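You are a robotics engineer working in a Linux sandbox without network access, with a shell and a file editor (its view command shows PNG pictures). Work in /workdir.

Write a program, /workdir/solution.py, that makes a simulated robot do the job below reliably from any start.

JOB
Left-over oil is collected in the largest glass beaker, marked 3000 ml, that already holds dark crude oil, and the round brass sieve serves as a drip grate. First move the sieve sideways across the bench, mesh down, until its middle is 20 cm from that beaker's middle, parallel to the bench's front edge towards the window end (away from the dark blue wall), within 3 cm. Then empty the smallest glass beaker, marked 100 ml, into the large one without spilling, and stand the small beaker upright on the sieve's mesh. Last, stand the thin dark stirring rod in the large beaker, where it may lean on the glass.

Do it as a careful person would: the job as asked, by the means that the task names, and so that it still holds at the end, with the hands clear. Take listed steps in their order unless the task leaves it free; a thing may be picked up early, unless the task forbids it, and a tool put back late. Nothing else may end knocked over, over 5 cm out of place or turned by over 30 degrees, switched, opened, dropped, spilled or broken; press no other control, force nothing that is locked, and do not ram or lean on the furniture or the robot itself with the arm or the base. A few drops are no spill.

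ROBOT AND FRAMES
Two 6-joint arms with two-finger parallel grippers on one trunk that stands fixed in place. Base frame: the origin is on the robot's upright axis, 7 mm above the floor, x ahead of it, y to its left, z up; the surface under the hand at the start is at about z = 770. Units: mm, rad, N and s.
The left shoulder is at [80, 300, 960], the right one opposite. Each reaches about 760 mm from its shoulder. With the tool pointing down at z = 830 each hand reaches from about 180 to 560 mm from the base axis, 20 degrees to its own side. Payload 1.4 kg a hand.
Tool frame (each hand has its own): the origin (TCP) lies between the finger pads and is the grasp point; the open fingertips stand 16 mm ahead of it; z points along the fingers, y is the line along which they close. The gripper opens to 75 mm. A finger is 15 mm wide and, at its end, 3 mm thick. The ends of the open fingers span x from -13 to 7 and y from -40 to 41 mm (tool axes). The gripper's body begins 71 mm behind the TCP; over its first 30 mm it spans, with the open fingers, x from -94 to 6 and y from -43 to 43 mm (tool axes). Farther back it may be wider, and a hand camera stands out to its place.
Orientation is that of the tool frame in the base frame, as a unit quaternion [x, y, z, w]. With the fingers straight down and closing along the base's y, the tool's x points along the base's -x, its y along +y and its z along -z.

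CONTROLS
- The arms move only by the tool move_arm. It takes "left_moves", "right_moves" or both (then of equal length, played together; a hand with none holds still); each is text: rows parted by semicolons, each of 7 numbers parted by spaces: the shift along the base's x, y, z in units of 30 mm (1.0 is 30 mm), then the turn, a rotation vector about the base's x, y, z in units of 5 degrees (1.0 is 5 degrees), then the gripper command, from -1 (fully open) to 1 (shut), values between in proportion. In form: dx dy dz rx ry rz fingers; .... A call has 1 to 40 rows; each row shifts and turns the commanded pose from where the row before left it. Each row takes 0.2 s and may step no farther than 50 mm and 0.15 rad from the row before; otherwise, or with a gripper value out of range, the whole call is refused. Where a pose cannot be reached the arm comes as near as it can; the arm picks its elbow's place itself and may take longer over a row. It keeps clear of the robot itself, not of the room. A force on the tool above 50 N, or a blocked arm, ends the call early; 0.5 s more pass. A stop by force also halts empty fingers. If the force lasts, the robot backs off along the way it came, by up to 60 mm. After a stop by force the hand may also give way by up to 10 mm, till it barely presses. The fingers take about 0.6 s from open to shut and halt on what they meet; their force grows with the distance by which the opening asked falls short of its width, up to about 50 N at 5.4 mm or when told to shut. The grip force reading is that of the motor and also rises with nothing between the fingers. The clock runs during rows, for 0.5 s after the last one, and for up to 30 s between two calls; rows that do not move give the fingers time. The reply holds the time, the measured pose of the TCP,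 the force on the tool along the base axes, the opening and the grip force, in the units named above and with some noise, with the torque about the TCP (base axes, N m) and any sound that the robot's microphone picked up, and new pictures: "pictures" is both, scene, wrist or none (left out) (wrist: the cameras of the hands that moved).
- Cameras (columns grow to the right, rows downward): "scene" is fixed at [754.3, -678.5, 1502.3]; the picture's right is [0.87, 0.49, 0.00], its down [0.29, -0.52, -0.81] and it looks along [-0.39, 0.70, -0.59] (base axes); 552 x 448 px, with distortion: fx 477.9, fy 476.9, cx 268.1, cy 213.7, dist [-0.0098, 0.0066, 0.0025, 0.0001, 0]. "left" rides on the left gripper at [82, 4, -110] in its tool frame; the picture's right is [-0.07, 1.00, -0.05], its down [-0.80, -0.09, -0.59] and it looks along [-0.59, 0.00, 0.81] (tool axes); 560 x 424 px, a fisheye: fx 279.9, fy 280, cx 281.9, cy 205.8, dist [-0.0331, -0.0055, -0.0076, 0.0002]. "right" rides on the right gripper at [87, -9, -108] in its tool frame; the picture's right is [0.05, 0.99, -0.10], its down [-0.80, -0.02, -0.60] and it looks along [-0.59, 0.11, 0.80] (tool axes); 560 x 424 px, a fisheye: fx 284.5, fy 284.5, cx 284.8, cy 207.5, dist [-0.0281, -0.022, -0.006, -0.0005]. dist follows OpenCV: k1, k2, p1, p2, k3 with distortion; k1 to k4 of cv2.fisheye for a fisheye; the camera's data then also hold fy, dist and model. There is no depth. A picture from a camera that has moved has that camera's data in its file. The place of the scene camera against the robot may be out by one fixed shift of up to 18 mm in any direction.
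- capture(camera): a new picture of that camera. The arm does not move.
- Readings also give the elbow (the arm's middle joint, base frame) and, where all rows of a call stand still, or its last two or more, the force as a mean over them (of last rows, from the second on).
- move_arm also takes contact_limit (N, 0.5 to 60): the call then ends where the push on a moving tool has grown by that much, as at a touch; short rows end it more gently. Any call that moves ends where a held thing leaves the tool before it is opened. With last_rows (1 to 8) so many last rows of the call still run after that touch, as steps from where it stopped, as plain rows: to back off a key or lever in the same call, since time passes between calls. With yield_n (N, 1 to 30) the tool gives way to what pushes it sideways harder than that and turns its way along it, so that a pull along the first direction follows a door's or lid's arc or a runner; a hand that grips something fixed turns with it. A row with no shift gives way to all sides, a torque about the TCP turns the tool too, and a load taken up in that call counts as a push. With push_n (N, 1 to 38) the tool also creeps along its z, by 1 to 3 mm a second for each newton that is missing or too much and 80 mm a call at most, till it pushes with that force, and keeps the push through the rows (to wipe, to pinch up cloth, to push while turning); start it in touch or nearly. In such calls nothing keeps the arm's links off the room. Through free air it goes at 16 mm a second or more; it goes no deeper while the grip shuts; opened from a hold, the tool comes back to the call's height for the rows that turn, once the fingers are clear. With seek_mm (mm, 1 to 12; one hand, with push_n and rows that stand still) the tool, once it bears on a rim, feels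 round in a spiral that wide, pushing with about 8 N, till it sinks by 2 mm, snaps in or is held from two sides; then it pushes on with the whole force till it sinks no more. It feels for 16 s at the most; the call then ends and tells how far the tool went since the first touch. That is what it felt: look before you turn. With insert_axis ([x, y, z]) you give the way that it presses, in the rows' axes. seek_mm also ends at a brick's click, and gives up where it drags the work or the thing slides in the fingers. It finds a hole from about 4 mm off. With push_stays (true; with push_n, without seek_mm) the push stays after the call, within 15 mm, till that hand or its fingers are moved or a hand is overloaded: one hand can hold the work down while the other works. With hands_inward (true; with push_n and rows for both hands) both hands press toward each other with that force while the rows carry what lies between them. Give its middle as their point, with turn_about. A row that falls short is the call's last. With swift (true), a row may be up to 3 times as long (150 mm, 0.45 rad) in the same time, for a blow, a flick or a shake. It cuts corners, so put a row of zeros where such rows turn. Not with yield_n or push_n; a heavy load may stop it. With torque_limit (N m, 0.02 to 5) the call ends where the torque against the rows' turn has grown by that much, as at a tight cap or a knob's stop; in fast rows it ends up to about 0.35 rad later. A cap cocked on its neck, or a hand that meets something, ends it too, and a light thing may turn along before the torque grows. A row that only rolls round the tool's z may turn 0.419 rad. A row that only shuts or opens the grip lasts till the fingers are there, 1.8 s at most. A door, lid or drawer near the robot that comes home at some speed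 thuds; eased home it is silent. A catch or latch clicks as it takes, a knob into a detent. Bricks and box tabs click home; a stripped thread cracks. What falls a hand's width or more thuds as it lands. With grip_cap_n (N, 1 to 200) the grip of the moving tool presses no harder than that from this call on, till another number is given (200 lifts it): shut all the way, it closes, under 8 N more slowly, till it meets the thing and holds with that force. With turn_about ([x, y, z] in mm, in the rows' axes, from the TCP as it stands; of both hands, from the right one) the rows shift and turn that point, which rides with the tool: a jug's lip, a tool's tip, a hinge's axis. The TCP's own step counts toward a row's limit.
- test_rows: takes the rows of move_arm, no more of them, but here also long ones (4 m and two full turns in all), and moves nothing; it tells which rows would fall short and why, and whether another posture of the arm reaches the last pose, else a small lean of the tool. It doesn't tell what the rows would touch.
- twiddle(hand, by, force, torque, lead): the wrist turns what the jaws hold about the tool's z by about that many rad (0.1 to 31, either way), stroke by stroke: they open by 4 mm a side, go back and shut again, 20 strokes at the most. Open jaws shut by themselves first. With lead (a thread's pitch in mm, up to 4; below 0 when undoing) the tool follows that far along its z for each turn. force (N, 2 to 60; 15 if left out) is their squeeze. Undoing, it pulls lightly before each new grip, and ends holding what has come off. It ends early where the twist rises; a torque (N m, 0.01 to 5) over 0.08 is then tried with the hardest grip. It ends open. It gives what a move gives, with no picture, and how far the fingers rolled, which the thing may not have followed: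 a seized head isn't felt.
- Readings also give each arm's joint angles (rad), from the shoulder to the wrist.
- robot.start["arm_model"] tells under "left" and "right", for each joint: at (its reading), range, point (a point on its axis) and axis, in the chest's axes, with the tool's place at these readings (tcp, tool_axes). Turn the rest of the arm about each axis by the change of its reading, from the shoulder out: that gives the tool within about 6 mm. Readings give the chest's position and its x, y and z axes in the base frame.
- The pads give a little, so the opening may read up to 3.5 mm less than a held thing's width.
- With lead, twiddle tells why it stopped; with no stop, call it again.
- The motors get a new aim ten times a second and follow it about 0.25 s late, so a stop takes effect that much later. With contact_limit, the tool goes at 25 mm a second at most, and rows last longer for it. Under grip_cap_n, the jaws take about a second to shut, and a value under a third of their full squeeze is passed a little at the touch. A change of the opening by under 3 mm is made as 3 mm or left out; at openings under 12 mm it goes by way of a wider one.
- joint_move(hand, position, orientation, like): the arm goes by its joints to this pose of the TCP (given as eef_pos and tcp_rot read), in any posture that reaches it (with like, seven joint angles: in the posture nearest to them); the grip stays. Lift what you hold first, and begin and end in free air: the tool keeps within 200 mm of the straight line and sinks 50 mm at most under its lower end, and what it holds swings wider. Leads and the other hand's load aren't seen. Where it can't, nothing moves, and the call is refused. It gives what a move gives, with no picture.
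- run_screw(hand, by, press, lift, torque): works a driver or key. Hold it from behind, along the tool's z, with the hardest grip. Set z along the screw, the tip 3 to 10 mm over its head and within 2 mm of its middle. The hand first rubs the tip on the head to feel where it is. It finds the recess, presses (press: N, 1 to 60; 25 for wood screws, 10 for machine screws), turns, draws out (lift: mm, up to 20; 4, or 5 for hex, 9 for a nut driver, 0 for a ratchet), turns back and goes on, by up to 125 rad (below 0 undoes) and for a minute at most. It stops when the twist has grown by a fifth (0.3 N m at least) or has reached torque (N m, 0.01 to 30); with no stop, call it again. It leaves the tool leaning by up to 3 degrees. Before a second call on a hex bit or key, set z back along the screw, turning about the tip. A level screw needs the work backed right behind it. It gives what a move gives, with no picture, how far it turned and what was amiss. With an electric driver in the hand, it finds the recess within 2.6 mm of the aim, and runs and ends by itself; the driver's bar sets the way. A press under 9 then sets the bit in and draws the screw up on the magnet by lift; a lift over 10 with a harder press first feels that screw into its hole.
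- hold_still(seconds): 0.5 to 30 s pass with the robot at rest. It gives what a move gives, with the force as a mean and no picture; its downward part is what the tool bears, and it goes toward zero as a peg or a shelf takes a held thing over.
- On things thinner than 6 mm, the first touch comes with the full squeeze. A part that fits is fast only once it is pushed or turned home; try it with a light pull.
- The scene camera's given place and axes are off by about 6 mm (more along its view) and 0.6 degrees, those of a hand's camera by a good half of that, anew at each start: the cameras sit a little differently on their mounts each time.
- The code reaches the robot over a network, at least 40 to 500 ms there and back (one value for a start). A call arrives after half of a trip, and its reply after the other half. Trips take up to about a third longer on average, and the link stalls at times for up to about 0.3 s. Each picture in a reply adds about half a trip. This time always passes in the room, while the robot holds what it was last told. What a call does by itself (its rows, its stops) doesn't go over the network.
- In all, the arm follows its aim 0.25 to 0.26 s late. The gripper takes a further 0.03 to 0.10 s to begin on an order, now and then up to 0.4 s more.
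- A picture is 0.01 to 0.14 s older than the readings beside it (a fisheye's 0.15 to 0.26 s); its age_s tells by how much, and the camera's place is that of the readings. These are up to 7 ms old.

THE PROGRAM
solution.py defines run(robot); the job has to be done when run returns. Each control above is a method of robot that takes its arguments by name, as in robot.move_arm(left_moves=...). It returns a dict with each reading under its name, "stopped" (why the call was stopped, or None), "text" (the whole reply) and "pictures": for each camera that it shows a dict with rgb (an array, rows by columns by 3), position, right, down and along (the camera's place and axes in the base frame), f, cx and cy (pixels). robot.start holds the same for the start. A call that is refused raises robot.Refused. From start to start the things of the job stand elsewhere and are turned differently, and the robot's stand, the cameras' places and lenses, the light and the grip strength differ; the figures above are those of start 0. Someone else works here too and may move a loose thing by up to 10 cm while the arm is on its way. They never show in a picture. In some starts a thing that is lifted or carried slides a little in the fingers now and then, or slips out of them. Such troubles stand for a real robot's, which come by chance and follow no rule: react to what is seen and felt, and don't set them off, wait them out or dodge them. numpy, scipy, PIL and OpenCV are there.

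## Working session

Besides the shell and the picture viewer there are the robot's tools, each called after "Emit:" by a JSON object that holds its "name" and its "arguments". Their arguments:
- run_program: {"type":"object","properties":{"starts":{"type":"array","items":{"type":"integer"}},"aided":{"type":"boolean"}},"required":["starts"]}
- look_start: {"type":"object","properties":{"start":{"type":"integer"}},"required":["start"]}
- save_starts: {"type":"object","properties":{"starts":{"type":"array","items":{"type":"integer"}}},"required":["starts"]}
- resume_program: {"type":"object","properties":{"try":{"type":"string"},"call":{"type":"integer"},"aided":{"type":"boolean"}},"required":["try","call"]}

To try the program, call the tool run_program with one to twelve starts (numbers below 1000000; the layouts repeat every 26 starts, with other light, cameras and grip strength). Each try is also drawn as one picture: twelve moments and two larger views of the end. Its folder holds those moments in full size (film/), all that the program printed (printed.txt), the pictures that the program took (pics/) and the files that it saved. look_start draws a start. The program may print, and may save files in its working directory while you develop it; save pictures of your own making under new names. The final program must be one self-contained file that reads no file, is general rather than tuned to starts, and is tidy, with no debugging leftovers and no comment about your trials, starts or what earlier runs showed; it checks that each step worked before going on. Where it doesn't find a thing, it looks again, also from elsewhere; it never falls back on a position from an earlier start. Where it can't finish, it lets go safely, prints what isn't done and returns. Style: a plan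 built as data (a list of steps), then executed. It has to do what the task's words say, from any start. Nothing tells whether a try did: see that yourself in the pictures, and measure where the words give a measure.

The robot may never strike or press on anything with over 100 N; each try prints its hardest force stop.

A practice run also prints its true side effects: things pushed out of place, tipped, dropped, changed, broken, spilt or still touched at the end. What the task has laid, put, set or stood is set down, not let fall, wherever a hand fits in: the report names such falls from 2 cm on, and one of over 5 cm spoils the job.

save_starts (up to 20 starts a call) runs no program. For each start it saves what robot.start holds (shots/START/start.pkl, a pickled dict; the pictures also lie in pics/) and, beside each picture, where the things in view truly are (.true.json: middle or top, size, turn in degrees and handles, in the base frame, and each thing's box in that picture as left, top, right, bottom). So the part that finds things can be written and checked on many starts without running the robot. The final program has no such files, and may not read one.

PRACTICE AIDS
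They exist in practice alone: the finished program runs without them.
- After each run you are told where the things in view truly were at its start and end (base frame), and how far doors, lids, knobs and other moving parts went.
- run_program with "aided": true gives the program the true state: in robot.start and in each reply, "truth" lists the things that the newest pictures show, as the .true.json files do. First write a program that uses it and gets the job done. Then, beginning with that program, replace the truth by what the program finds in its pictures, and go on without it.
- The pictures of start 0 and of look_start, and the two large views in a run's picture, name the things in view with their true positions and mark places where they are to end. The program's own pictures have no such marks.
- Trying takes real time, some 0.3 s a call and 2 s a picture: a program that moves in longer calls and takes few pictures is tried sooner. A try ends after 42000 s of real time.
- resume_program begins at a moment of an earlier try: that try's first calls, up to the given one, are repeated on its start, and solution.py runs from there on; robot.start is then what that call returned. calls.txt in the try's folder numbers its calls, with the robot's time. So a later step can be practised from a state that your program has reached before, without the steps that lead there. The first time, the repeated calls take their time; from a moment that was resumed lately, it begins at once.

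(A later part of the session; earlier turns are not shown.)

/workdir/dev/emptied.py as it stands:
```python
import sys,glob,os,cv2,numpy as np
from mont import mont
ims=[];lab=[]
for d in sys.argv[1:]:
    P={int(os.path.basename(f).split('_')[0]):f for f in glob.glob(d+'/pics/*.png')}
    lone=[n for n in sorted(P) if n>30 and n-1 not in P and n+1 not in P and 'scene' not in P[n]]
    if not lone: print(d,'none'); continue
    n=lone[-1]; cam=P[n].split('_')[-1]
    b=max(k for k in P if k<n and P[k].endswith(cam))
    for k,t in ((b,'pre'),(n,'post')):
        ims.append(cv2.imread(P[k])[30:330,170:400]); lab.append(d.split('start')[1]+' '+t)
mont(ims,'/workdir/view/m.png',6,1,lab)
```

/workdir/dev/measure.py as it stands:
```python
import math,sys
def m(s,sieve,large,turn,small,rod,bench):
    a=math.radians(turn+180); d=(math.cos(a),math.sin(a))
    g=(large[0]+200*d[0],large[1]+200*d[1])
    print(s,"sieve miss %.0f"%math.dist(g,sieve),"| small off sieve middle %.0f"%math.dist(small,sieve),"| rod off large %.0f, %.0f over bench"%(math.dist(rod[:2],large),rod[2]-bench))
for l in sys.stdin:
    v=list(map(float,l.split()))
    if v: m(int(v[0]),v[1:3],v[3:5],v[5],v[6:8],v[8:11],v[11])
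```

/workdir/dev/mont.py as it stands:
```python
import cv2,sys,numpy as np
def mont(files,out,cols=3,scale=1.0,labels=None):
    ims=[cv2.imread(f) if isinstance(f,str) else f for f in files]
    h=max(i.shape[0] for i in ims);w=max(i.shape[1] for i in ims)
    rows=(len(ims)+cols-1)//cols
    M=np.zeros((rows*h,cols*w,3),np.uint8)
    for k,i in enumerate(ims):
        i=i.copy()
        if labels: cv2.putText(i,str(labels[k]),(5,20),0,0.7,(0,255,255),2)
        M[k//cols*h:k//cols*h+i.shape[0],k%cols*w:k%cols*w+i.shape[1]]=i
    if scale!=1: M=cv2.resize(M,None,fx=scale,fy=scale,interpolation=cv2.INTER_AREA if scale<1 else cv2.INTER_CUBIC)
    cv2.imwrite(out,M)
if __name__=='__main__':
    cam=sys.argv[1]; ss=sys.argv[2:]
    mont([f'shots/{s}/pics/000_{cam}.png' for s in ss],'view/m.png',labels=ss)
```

```bash
cd /workdir
python3 dev/measure.py <<'E'
532 567 13 537 -179 -95 571 11 540 -181 847 773
533 625 126 614 -71 -90 618 109 614 -71 882 806
534 641 125 630 -79 -91 628 114 636 -73 892 813
535 723 90 708 -108 -94 725 84 708 -108 856 782
536 681 68 655 -129 -95 663 56 652 -127 863 787
537 553 85 536 -110 -93 555 83 538 -111 874 796
538 543 174 562 -25 -84 545 170 562 -25 879 804
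539 580 133 575 -67 -90 587 129 572 -67 883 805
540 629 91 627 -107 -90 630 89 626 -107 867 791
541 560 112 568 -90 -88 561 111 611 -88 927 824
542 610 100 600 -98 -91 613 99 599 -98 842 768
543 552 65 550 -134 -89 555 64 549 -134 849 775
E
cd dev && python3 emptied.py ../runs/023_* && cp ../view/m.png ../view/e023.png
cat > ends.py <<'E'
import sys,glob,json,cv2,numpy as np
from mont import mont
C={520:(547,-85,850),521:(593,28,908),522:(558,-78,904),523:(597,0,870),524:(600,-68,905),525:(552,5,886),526:(606,-31,854),527:(690,113,866),528:(618,-15,860),529:(604,5,881),530:(665,236,867),531:(572,11,906),
532:(552,-83,853),533:(620,27,886),534:(635,23,893),535:(715,-9,862),536:(668,-30,867),537:(545,-12,876),538:(552,75,884),539:(577,33,885),540:(628,-8,871),541:(564,11,904),542:(605,1,848),543:(551,-35,855)}
ims=[];lab=[]
for d in sys.argv[1:]:
    s=int(d.split('start')[1]); f=sorted(glob.glob(d+'/pics/*scene.png'))[-1]; j=json.load(open(f[:-4]+'.json'))
    v=np.array(C[s])-j['position']; z=v@j['along']; u=(j['cx']+j['f']*(v@j['right'])/z, j['cy']+j['f']*(v@j['down'])/z); r=int(j['f']*220/z)
    ims.append(cv2.resize(cv2.getRectSubPix(cv2.imread(f),(2*r,2*r),u),(330,330),interpolation=cv2.INTER_CUBIC)); lab.append(s)
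mont(ims,'/workdir/view/m.png',4,1,lab)
E
python3 ends.py ../runs/022_* && cp ../view/m.png ../view/end022.png; python3 ends.py ../runs/023_* && cp ../view/m.png ../view/end023.png
```

```text
532 sieve miss 15 | small off sieve middle 4 | rod off large 4, 74 over bench
533 sieve miss 11 | small off sieve middle 18 | rod off large 0, 76 over bench
534 sieve miss 9 | small off sieve middle 17 | rod off large 8, 79 over bench
535 sieve miss 2 | small off sieve middle 6 | rod off large 0, 74 over bench
536 sieve miss 9 | small off sieve middle 22 | rod off large 4, 76 over bench
537 sieve miss 8 | small off sieve middle 3 | rod off large 2, 78 over bench
538 sieve miss 2 | small off sieve middle 4 | rod off large 0, 75 over bench
539 sieve miss 5 | small off sieve middle 8 | rod off large 3, 78 over bench
540 sieve miss 3 | small off sieve middle 2 | rod off large 1, 76 over bench
541 sieve miss 2 | small off sieve middle 1 | rod off large 43, 103 over bench
542 sieve miss 7 | small off sieve middle 3 | rod off large 1, 74 over bench
543 sieve miss 6 | small off sieve middle 3 | rod off large 1, 74 over bench
```

View /workdir/view/e023.png

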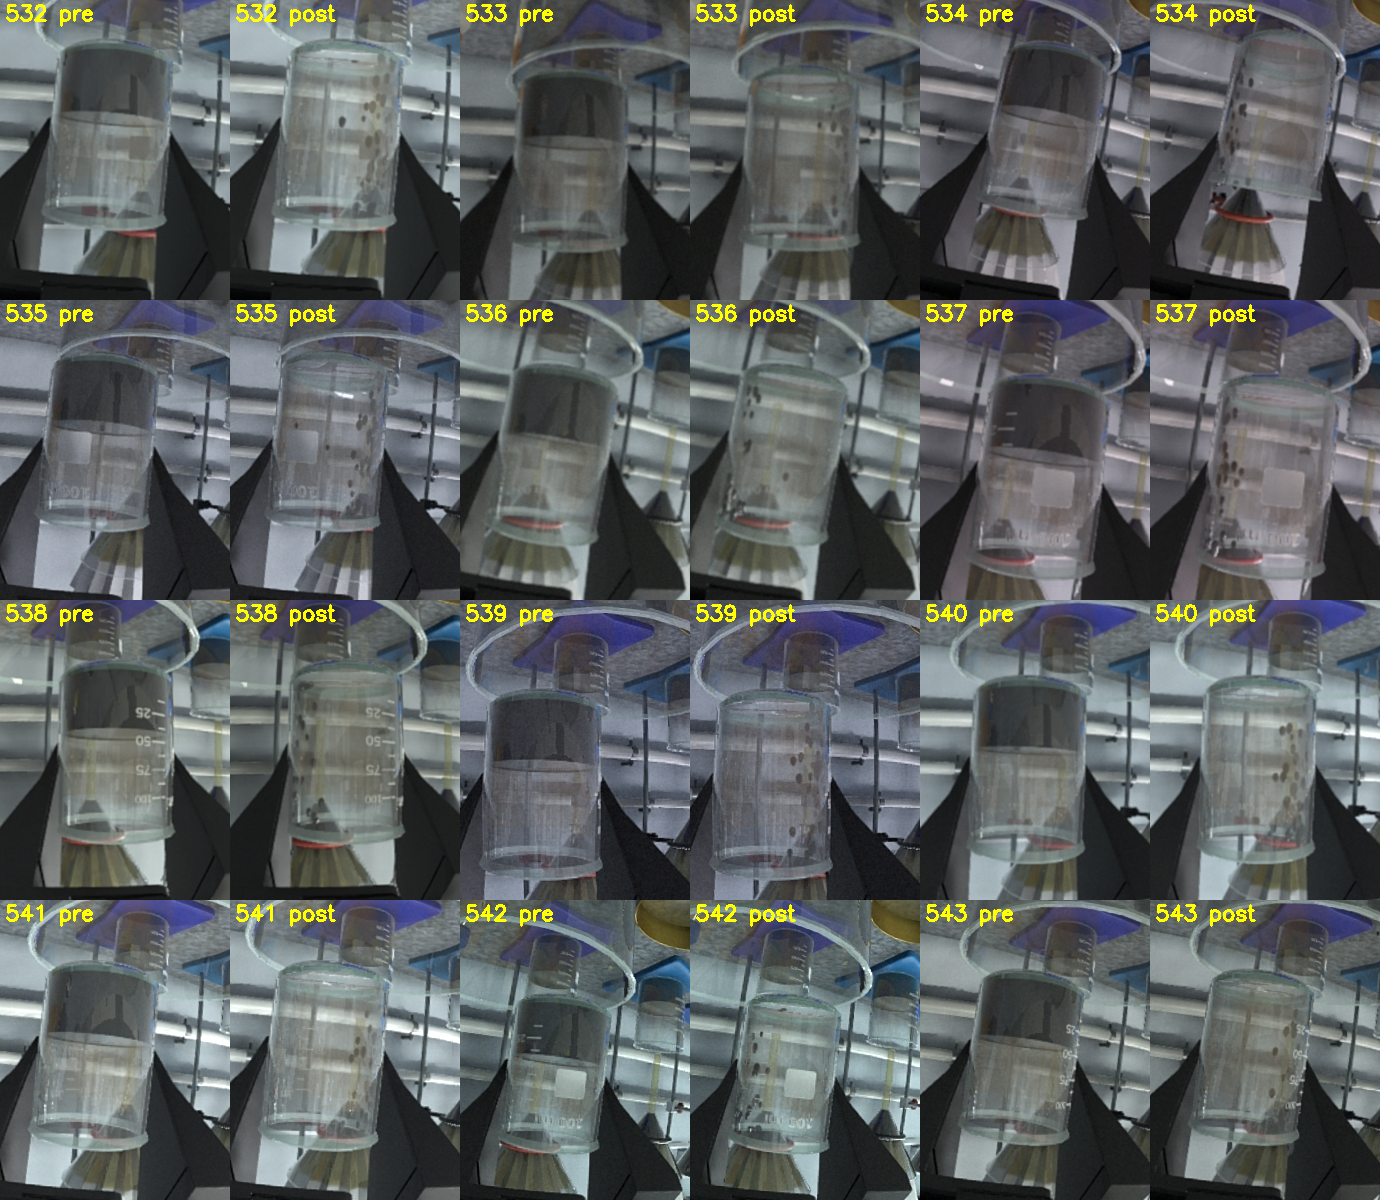

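View /workdir/view/end023.png

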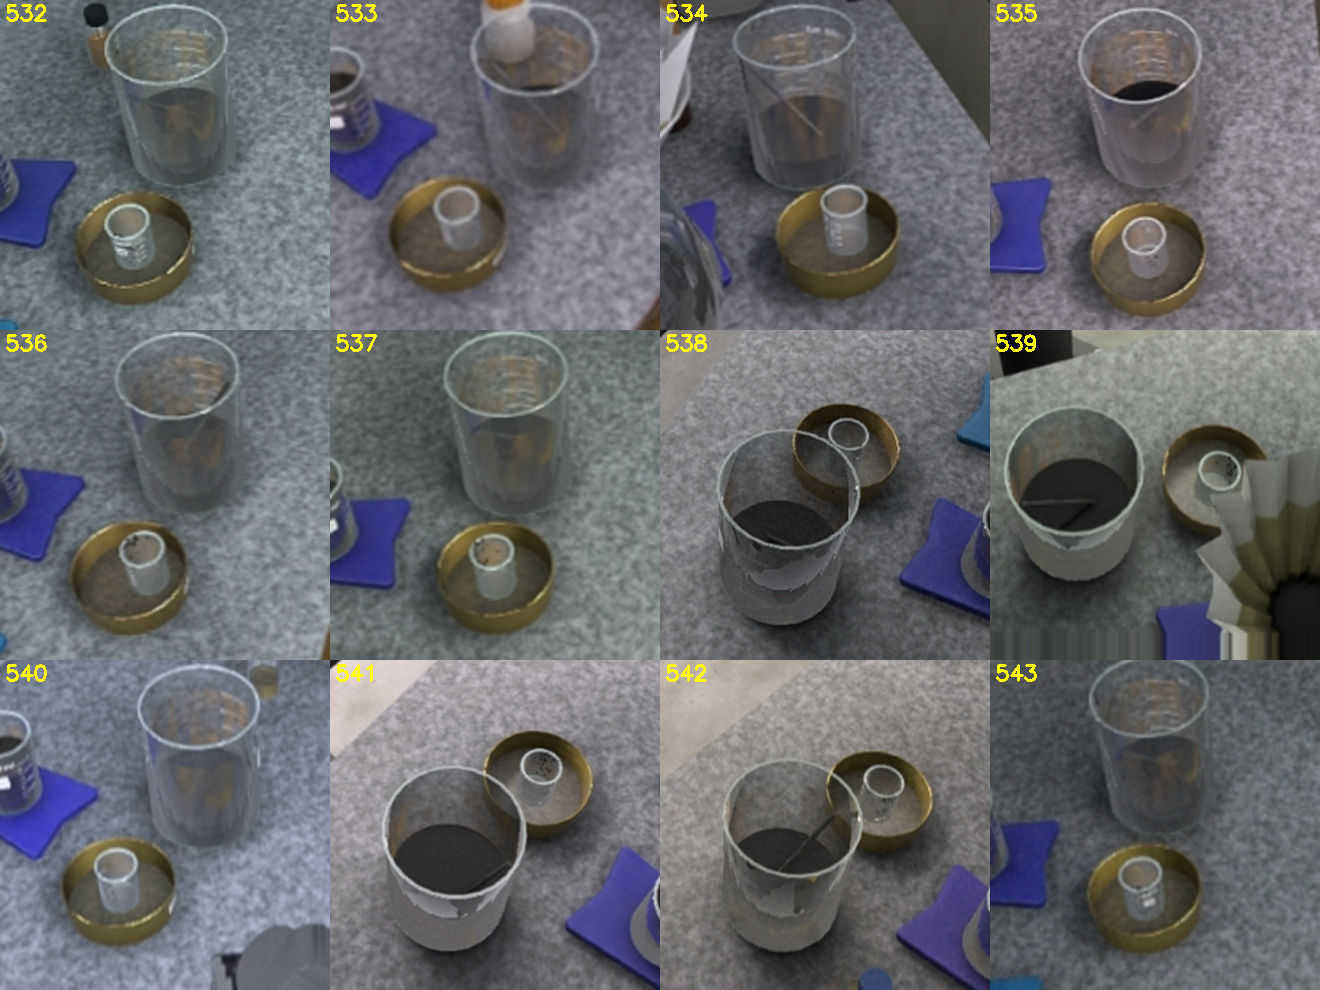

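View /workdir/view/end022.png

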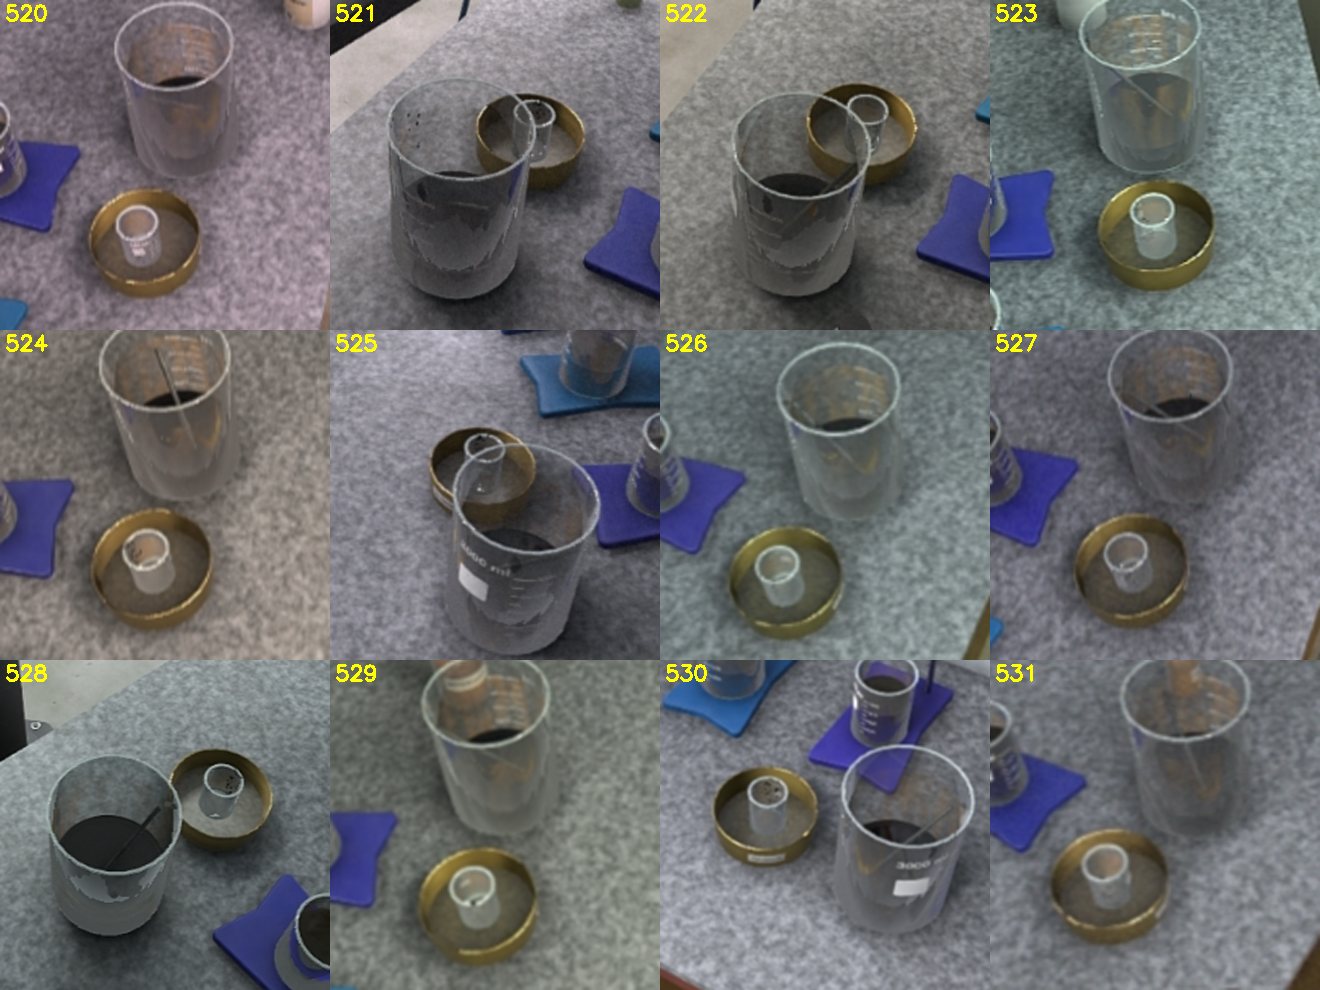

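View /workdir/runs/023_start533/film.png

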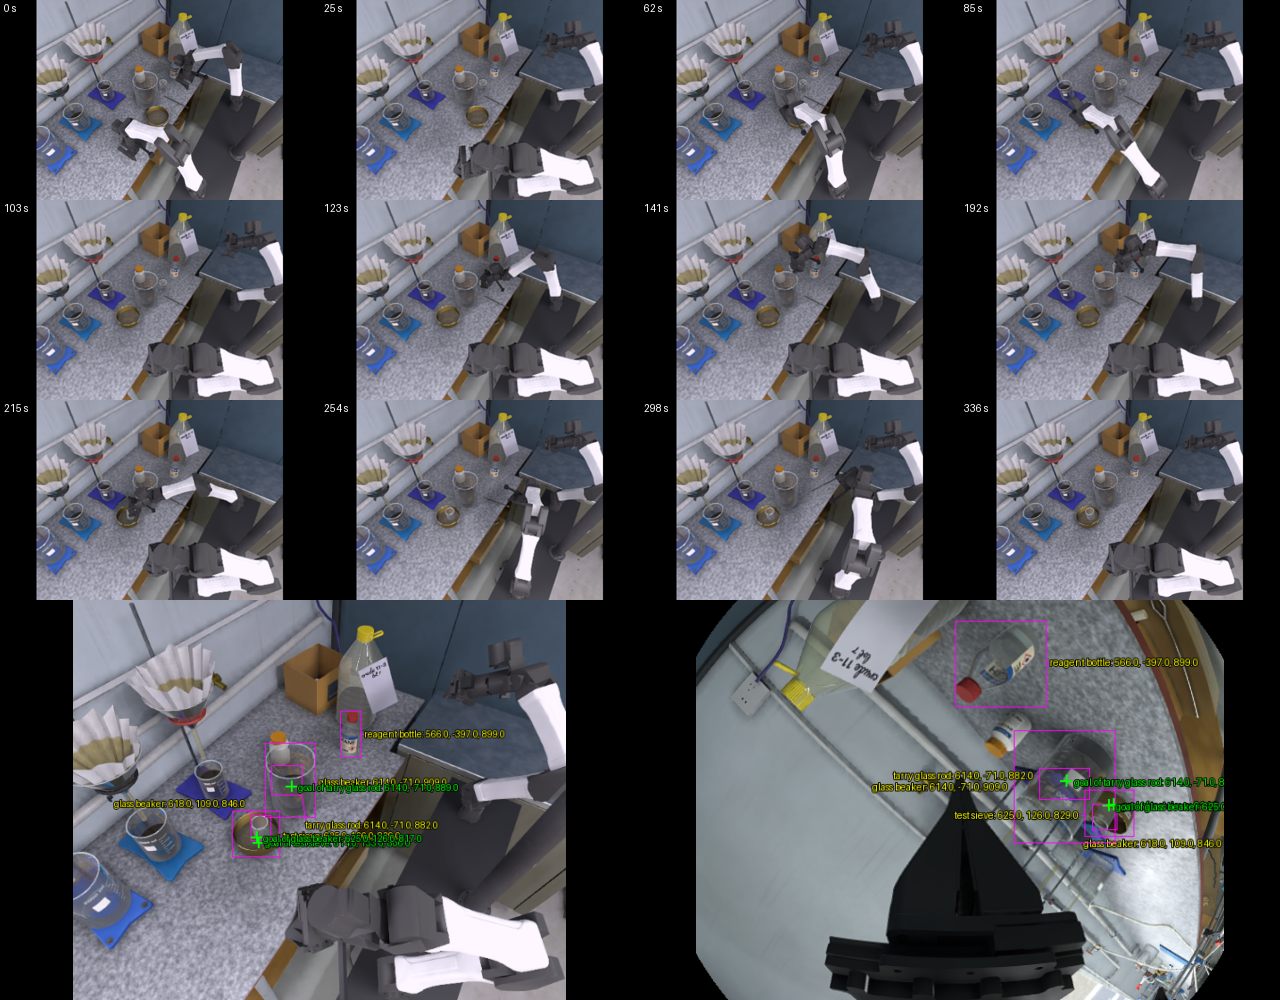

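```bash
cd /workdir/dev && cat > rodseq.py <<'E'
import sys,glob,json,os,cv2,numpy as np
from mont import mont
C={533:(440,-150,830),534:(450,-150,836),535:(530,-160,805)}
ims=[];lab=[]
for s,n in ((533,6),(534,6),(535,12)):
    for f in sorted(glob.glob('../runs/023_start%d/pics/*scene.png'%s))[-n:]:
        j=json.load(open(f[:-4]+'.json'))
        v=np.array(C[s])-j['position']; z=v@j['along']; u=(j['cx']+j['f']*(v@j['right'])/z, j['cy']+j['f']*(v@j['down'])/z); r=int(j['f']*220/z)
        ims.append(cv2.resize(cv2.getRectSubPix(cv2.imread(f),(2*r,2*r),u),(240,240),interpolation=cv2.INTER_CUBIC)); lab.append('%d #%s'%(s,os.path.basename(f)[:3]))
mont(ims,'/workdir/view/rodseq.png',6,1,lab)
E
python3 rodseq.py
```

```text
(no output)
```

View /workdir/view/rodseq.png

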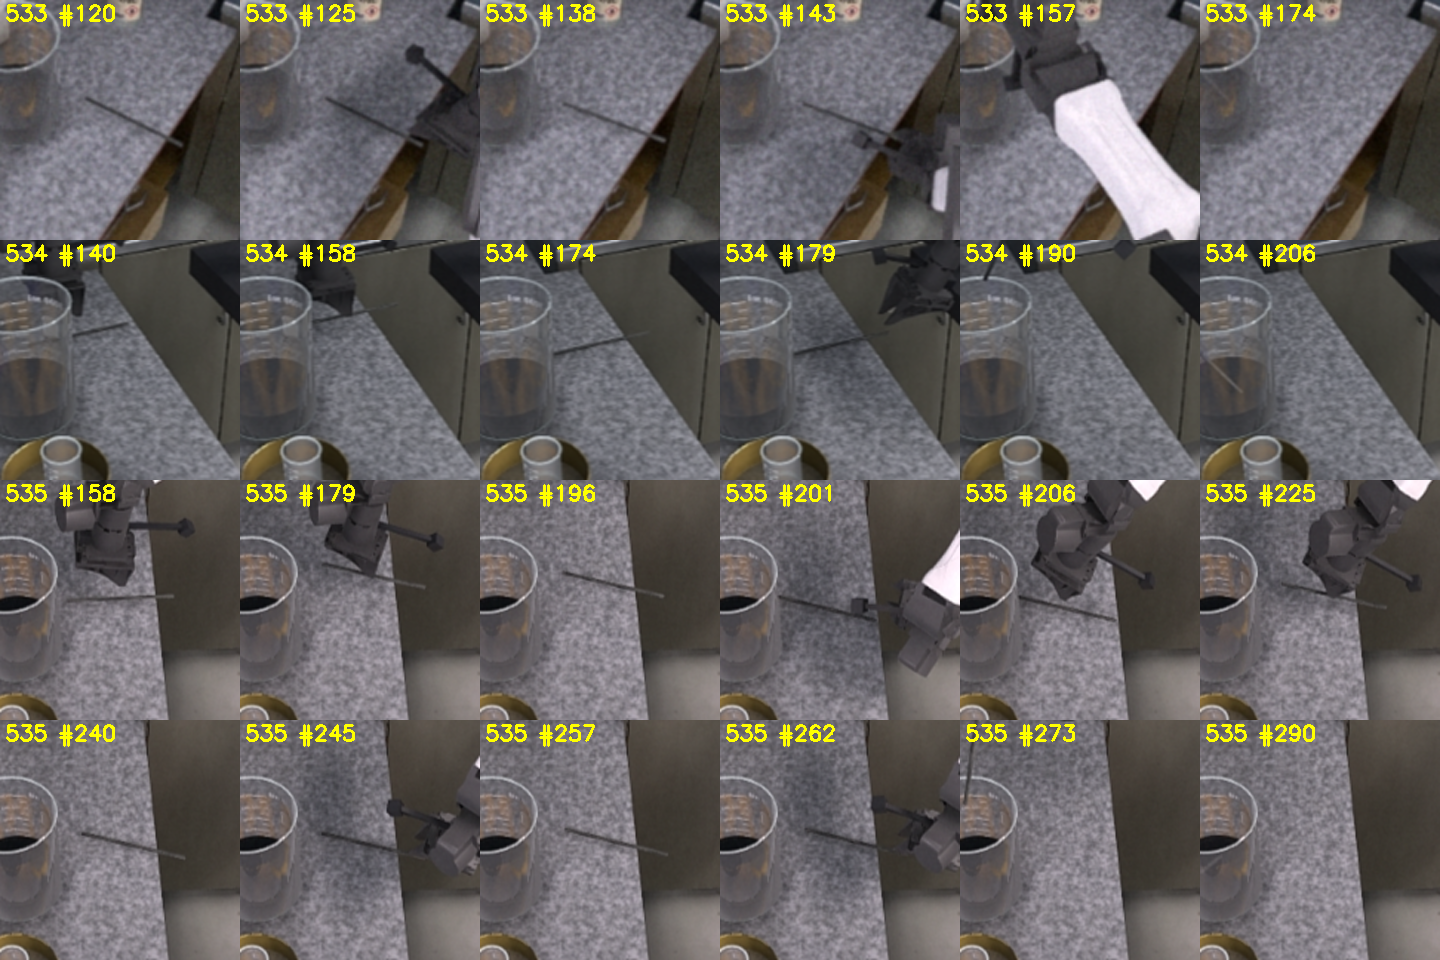

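Emit:
{"name": "run_program", "arguments": {"starts": [544,545]}}

```text
start 544: the program ran to its end; ended at 395 s after 204 calls; force stops 0; side effects: none; picture: runs/024_start544/film.png
truly, at the start (base frame, mm): test sieve middle [571.0, -31.0, 808.0], turned -95.0 degrees; long bench filter stretch top [660.0, 166.0, 786.0], turned -95.0 degrees; glass beaker middle [667.0, -289.0, 821.0], turned -174.0 degrees; glass beaker middle [724.0, -136.0, 886.0], turned -35.0 degrees; tarry glass rod middle [532.0, -213.0, 789.0], turned -95.0 degrees; specimen jar middle [583.0, 512.0, 849.0], turned -136.0 degrees; foam tray middle [650.0, -492.0, 595.0], turned -89.0 degrees
truly, at the end (base frame, mm): test sieve middle [736.0, 63.0, 808.0], turned -63.0 degrees; long bench filter stretch top [660.0, 166.0, 786.0], turned -95.0 degrees; glass beaker middle [722.0, 61.0, 825.0], turned -131.0 degrees; glass beaker middle [723.0, -135.0, 886.0], turned -36.0 degrees; tarry glass rod middle [726.0, -123.0, 863.0], turned 98.0 degrees; specimen jar middle [583.0, 512.0, 849.0], turned -136.0 degrees
truly, parts that move: corner filter stand ring screw turns from 0 (shut) to 360 (open) degrees: 0 at the start, 0 to 0 on the way, 0 at the end
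The job is done.

start 545: the program ran to its end; ended at 393 s after 172 calls; force stops 0; side effects: small beaker tipped; spilled 44 ml or g; something was spilt; picture: runs/024_start545/film.png
truly, at the start (base frame, mm): test sieve middle [551.0, -7.0, 806.0], turned -94.0 degrees; long bench filter stretch top [639.0, 191.0, 784.0], turned -94.0 degrees; glass beaker middle [615.0, -256.0, 819.0], turned 108.0 degrees; glass beaker middle [704.0, -111.0, 884.0], turned -34.0 degrees; tarry glass rod middle [514.0, -190.0, 787.0], turned -94.0 degrees; chemical jar middle [640.0, -461.0, 845.0], turned 94.0 degrees; foam tray middle [638.0, -474.0, 607.0], turned -88.0 degrees; big oil bottle middle [649.0, -621.0, 971.0], turned -97.0 degrees
truly, at the end (base frame, mm): test sieve middle [724.0, 89.0, 806.0], turned -63.0 degrees; long bench filter stretch top [639.0, 191.0, 784.0], turned -94.0 degrees; glass beaker middle [608.0, -308.0, 808.0], turned 174.0 degrees; glass beaker middle [704.0, -111.0, 884.0], turned -34.0 degrees; tarry glass rod middle [514.0, -190.0, 787.0], turned -94.0 degrees
Trouble while trying to empty the small beaker into the large one: a move was stopped: stopped in row 6 (right hand): the held thing left the tool; the commanded pose is now the measured one.
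Trouble while trying to empty the small beaker into the large one: the small beaker is not to be seen as it should be.
Trouble while trying to empty the small beaker into the large one: the small beaker is not to be seen as it should be.
Trouble while trying to empty the small beaker into the large one: the small beaker is not to be seen as it should be.
Not done: empty the small beaker into the large one; stand the small beaker on the sieve's mesh; stand the rod in the large beaker.
```

```bash
cd /workdir; sed -n 48,85p runs/024_start545/calls.txt | tr '\n' '|'; echo; ls runs/024_start545/pics | grep png | tr '\n' ' '; ls runs/024_start545/film
```

```text
48 120.8 s capture|49 121.4 s capture|50 122.0 s capture|51 132.8 s move_arm|52 134.2 s hold_still|53 134.7 s capture|54 135.3 s capture|55 135.9 s capture|56 141.3 s move_arm|57 145.0 s move_arm|58 146.2 s move_arm|59 147.2 s move_arm|60 148.4 s move_arm|61 150.7 s move_arm|62 153.2 s move_arm|63 156.6 s move_arm|64 158.1 s move_arm|65 161.8 s move_arm|66 168.9 s move_arm|67 170.3 s hold_still|68 170.7 s capture|69 171.4 s capture|70 172.0 s capture|71 175.4 s hold_still|72 175.8 s capture|73 176.4 s capture|74 177.0 s capture|75 182.7 s move_arm|76 184.0 s hold_still|77 184.4 s capture|78 189.2 s move_arm|79 190.6 s hold_still|80 191.1 s capture|81 195.9 s move_arm|82 197.3 s hold_still|83 197.7 s capture|84 202.5 s move_arm|85 203.9 s hold_still|
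000_left.png 000_right.png 000_scene.png 005_left.png 006_right.png 010_left.png 011_right.png 015_left.png 016_right.png 020_left.png 021_right.png 025_left.png 026_right.png 028_scene.png 032_scene.png 033_left.png 034_right.png 042_scene.png 043_left.png 044_right.png 060_scene.png 061_left.png 062_right.png 066_scene.png 067_left.png 068_right.png 085_scene.png 086_left.png 087_right.png 089_scene.png 090_left.png 091_right.png 094_left.png 098_right.png 101_left.png 105_right.png 108_left.png 112_right.png 115_left.png 119_right.png 123_scene.png 124_left.png 125_right.png 127_scene.png 128_left.png 129_right.png 132_left.png 136_right.png 139_left.png 143_right.png 146_left.png 149_right.png 153_left.png 156_right.png 161_scene.png 162_left.png 163_right.png 165_scene.png 166_left.png 167_right.png 170_left.png 173_right.png 177_left.png 180_right.png 183_left.png 187_right.png 190_left.png 193_right.png 198_scene.png 199_left.png 200_right.png 00_0s.png
01_24s.png
02_70s.png
03_86s.png
04_119s.png
05_145s.png
06_170s.png
07_202s.png
08_248s.png
09_311s.png
10_343s.png
11_393s.png
```

View /workdir/runs/024_start545/film.png

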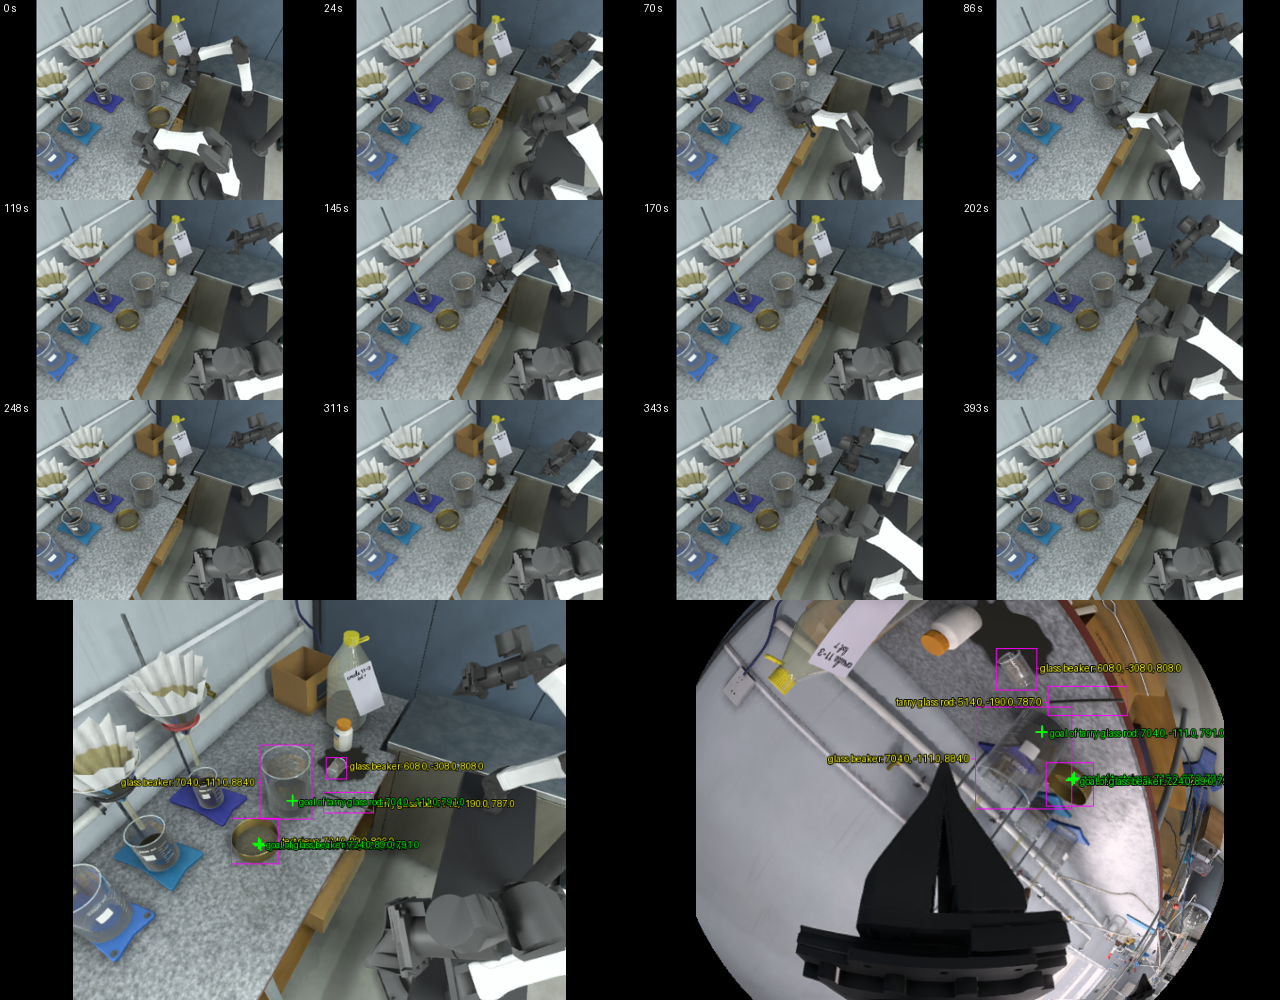

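```bash
cd /workdir && cmp solution.py dev/final_v1.py && cat > solution.py <<'E'
def run(robot):
    s = robot.start
    print({k: s[k] for k in ("right_eef_pos", "right_grip_width", "right_finger_force", "stopped")})
    for camera in ("right", "scene"):
        r = robot.capture(camera=camera)
    print([t for t in r.get("truth", []) if "beaker" in str(t)][:2])
    print({k: r.get(k) for k in ("right_eef_pos", "right_grip_width", "right_finger_force")})
E
```

```text
(no output)
```

Emit:
{"name": "resume_program", "arguments": {"try": "024_start545", "call": 62, "aided": true}}

```text
start 545: the program ran to its end; ended at 155 s after 2 calls; force stops 0; side effects: small beaker is still touched; picture: runs/025_start545/film.png
truly, at the start (base frame, mm): test sieve middle [551.0, -7.0, 806.0], turned -94.0 degrees; long bench filter stretch top [639.0, 191.0, 784.0], turned -94.0 degrees; glass beaker middle [615.0, -256.0, 819.0], turned 108.0 degrees; glass beaker middle [704.0, -111.0, 884.0], turned -34.0 degrees; tarry glass rod middle [514.0, -190.0, 787.0], turned -94.0 degrees; chemical jar middle [640.0, -461.0, 845.0], turned 94.0 degrees; foam tray middle [638.0, -474.0, 607.0], turned -88.0 degrees; big oil bottle middle [649.0, -621.0, 971.0], turned -97.0 degrees
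truly, at the end (base frame, mm): test sieve middle [724.0, 89.0, 806.0], turned -63.0 degrees; long bench filter stretch top [639.0, 191.0, 784.0], turned -94.0 degrees; glass beaker middle [605.0, -260.0, 834.0], turned 109.0 degrees; glass beaker middle [704.0, -111.0, 884.0], turned -34.0 degrees; tarry glass rod middle [514.0, -190.0, 787.0], turned -94.0 degrees; chemical jar middle [640.0, -461.0, 845.0], turned 94.0 degrees; foam tray middle [638.0, -474.0, 607.0], turned -88.0 degrees; glassware carton middle [731.0, -107.0, 507.0], turned -92.0 degrees; big oil bottle middle [649.0, -621.0, 971.0], turned -97.0 degrees; glass beaker middle [954.0, 0.0, 858.0], turned -124.0 degrees
{'right_eef_pos': [604.1, -259.3, 845.6], 'right_grip_width': 48.3, 'right_finger_force': 35.3, 'stopped': None}
[{'name': 'glass beaker', 'centre': [605.0, -260.0, 834.0], 'size': [51.0, 51.0, 70.0], 'yaw': 109.0, 'tilt': 3, 'foot_top_z': [797.0, 870.0]}, {'name': 'glass beaker', 'centre': [704.0, -111.0, 884.0], 'size': [152.0, 152.0, 200.0], 'yaw': -34.0, 'tilt': 0, 'foot_top_z': [784.0, 983.0]}]
{'right_eef_pos': None, 'right_grip_width': None, 'right_finger_force': None}
```

```bash
cd /workdir && cp dev/final_v1.py solution.py && cmp solution.py runs/024_start545/solution.py && echo restored; ls runs/025_start545/pics | grep png | tail -5; cd dev; python3 - <<'E'
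import glob
from mont import mont
mont([sorted(glob.glob('../runs/025_start545/pics/*right.png'))[-1],sorted(glob.glob('../runs/025_start545/pics/*scene.png'))[-1]],'../view/m.png',2)
E
```

```text
restored
080_right.png
081_scene.png
```

View /workdir/view/m.png

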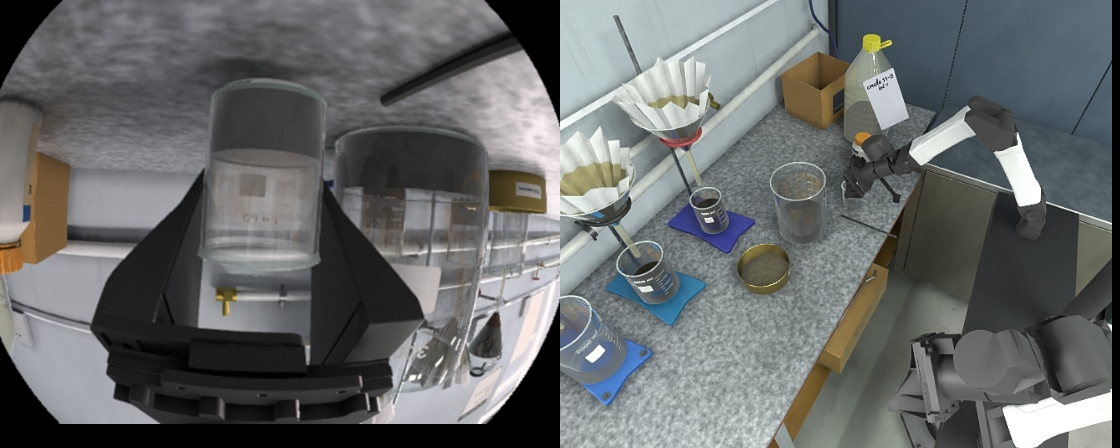

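```bash
cd /workdir && echo "544 736 63 723 -135 -95 722 61 726 -123 863 786" | python3 dev/measure.py && cd dev && python3 emptied.py ../runs/024_start544 && cp ../view/m.png ../view/a.png && sed -i 's/543:(551,-35,855)}/543:(551,-35,855),544:(730,-36,866)}/' ends.py && python3 ends.py ../runs/024_start544 && python3 -c "
from mont import mont
mont(['../view/a.png','../view/m.png'],'../view/m.png',2)"; cd ..; for d in runs/022_start520 runs/023_start543 runs/024_start544; do cmp solution.py $d/solution.py && echo same; done; python3 -m py_compile solution.py && tail -8 solution.py
```

```text
544 sieve miss 5 | small off sieve middle 14 | rod off large 12, 77 over bench
same
same
same


def run(robot):
    undone = Job(robot).carry_out(PLAN)
    if undone:
        print("Not done: %s." % "; ".join(step.what for step in undone))
    else:
        print("The job is done.")
```

View /workdir/view/m.png

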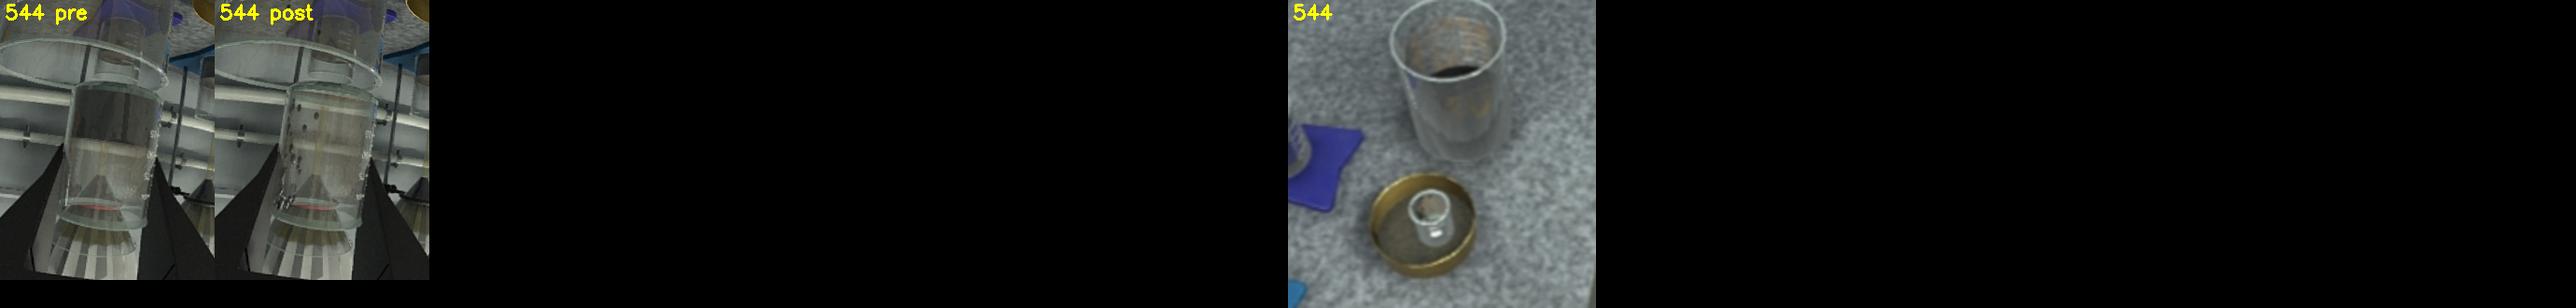

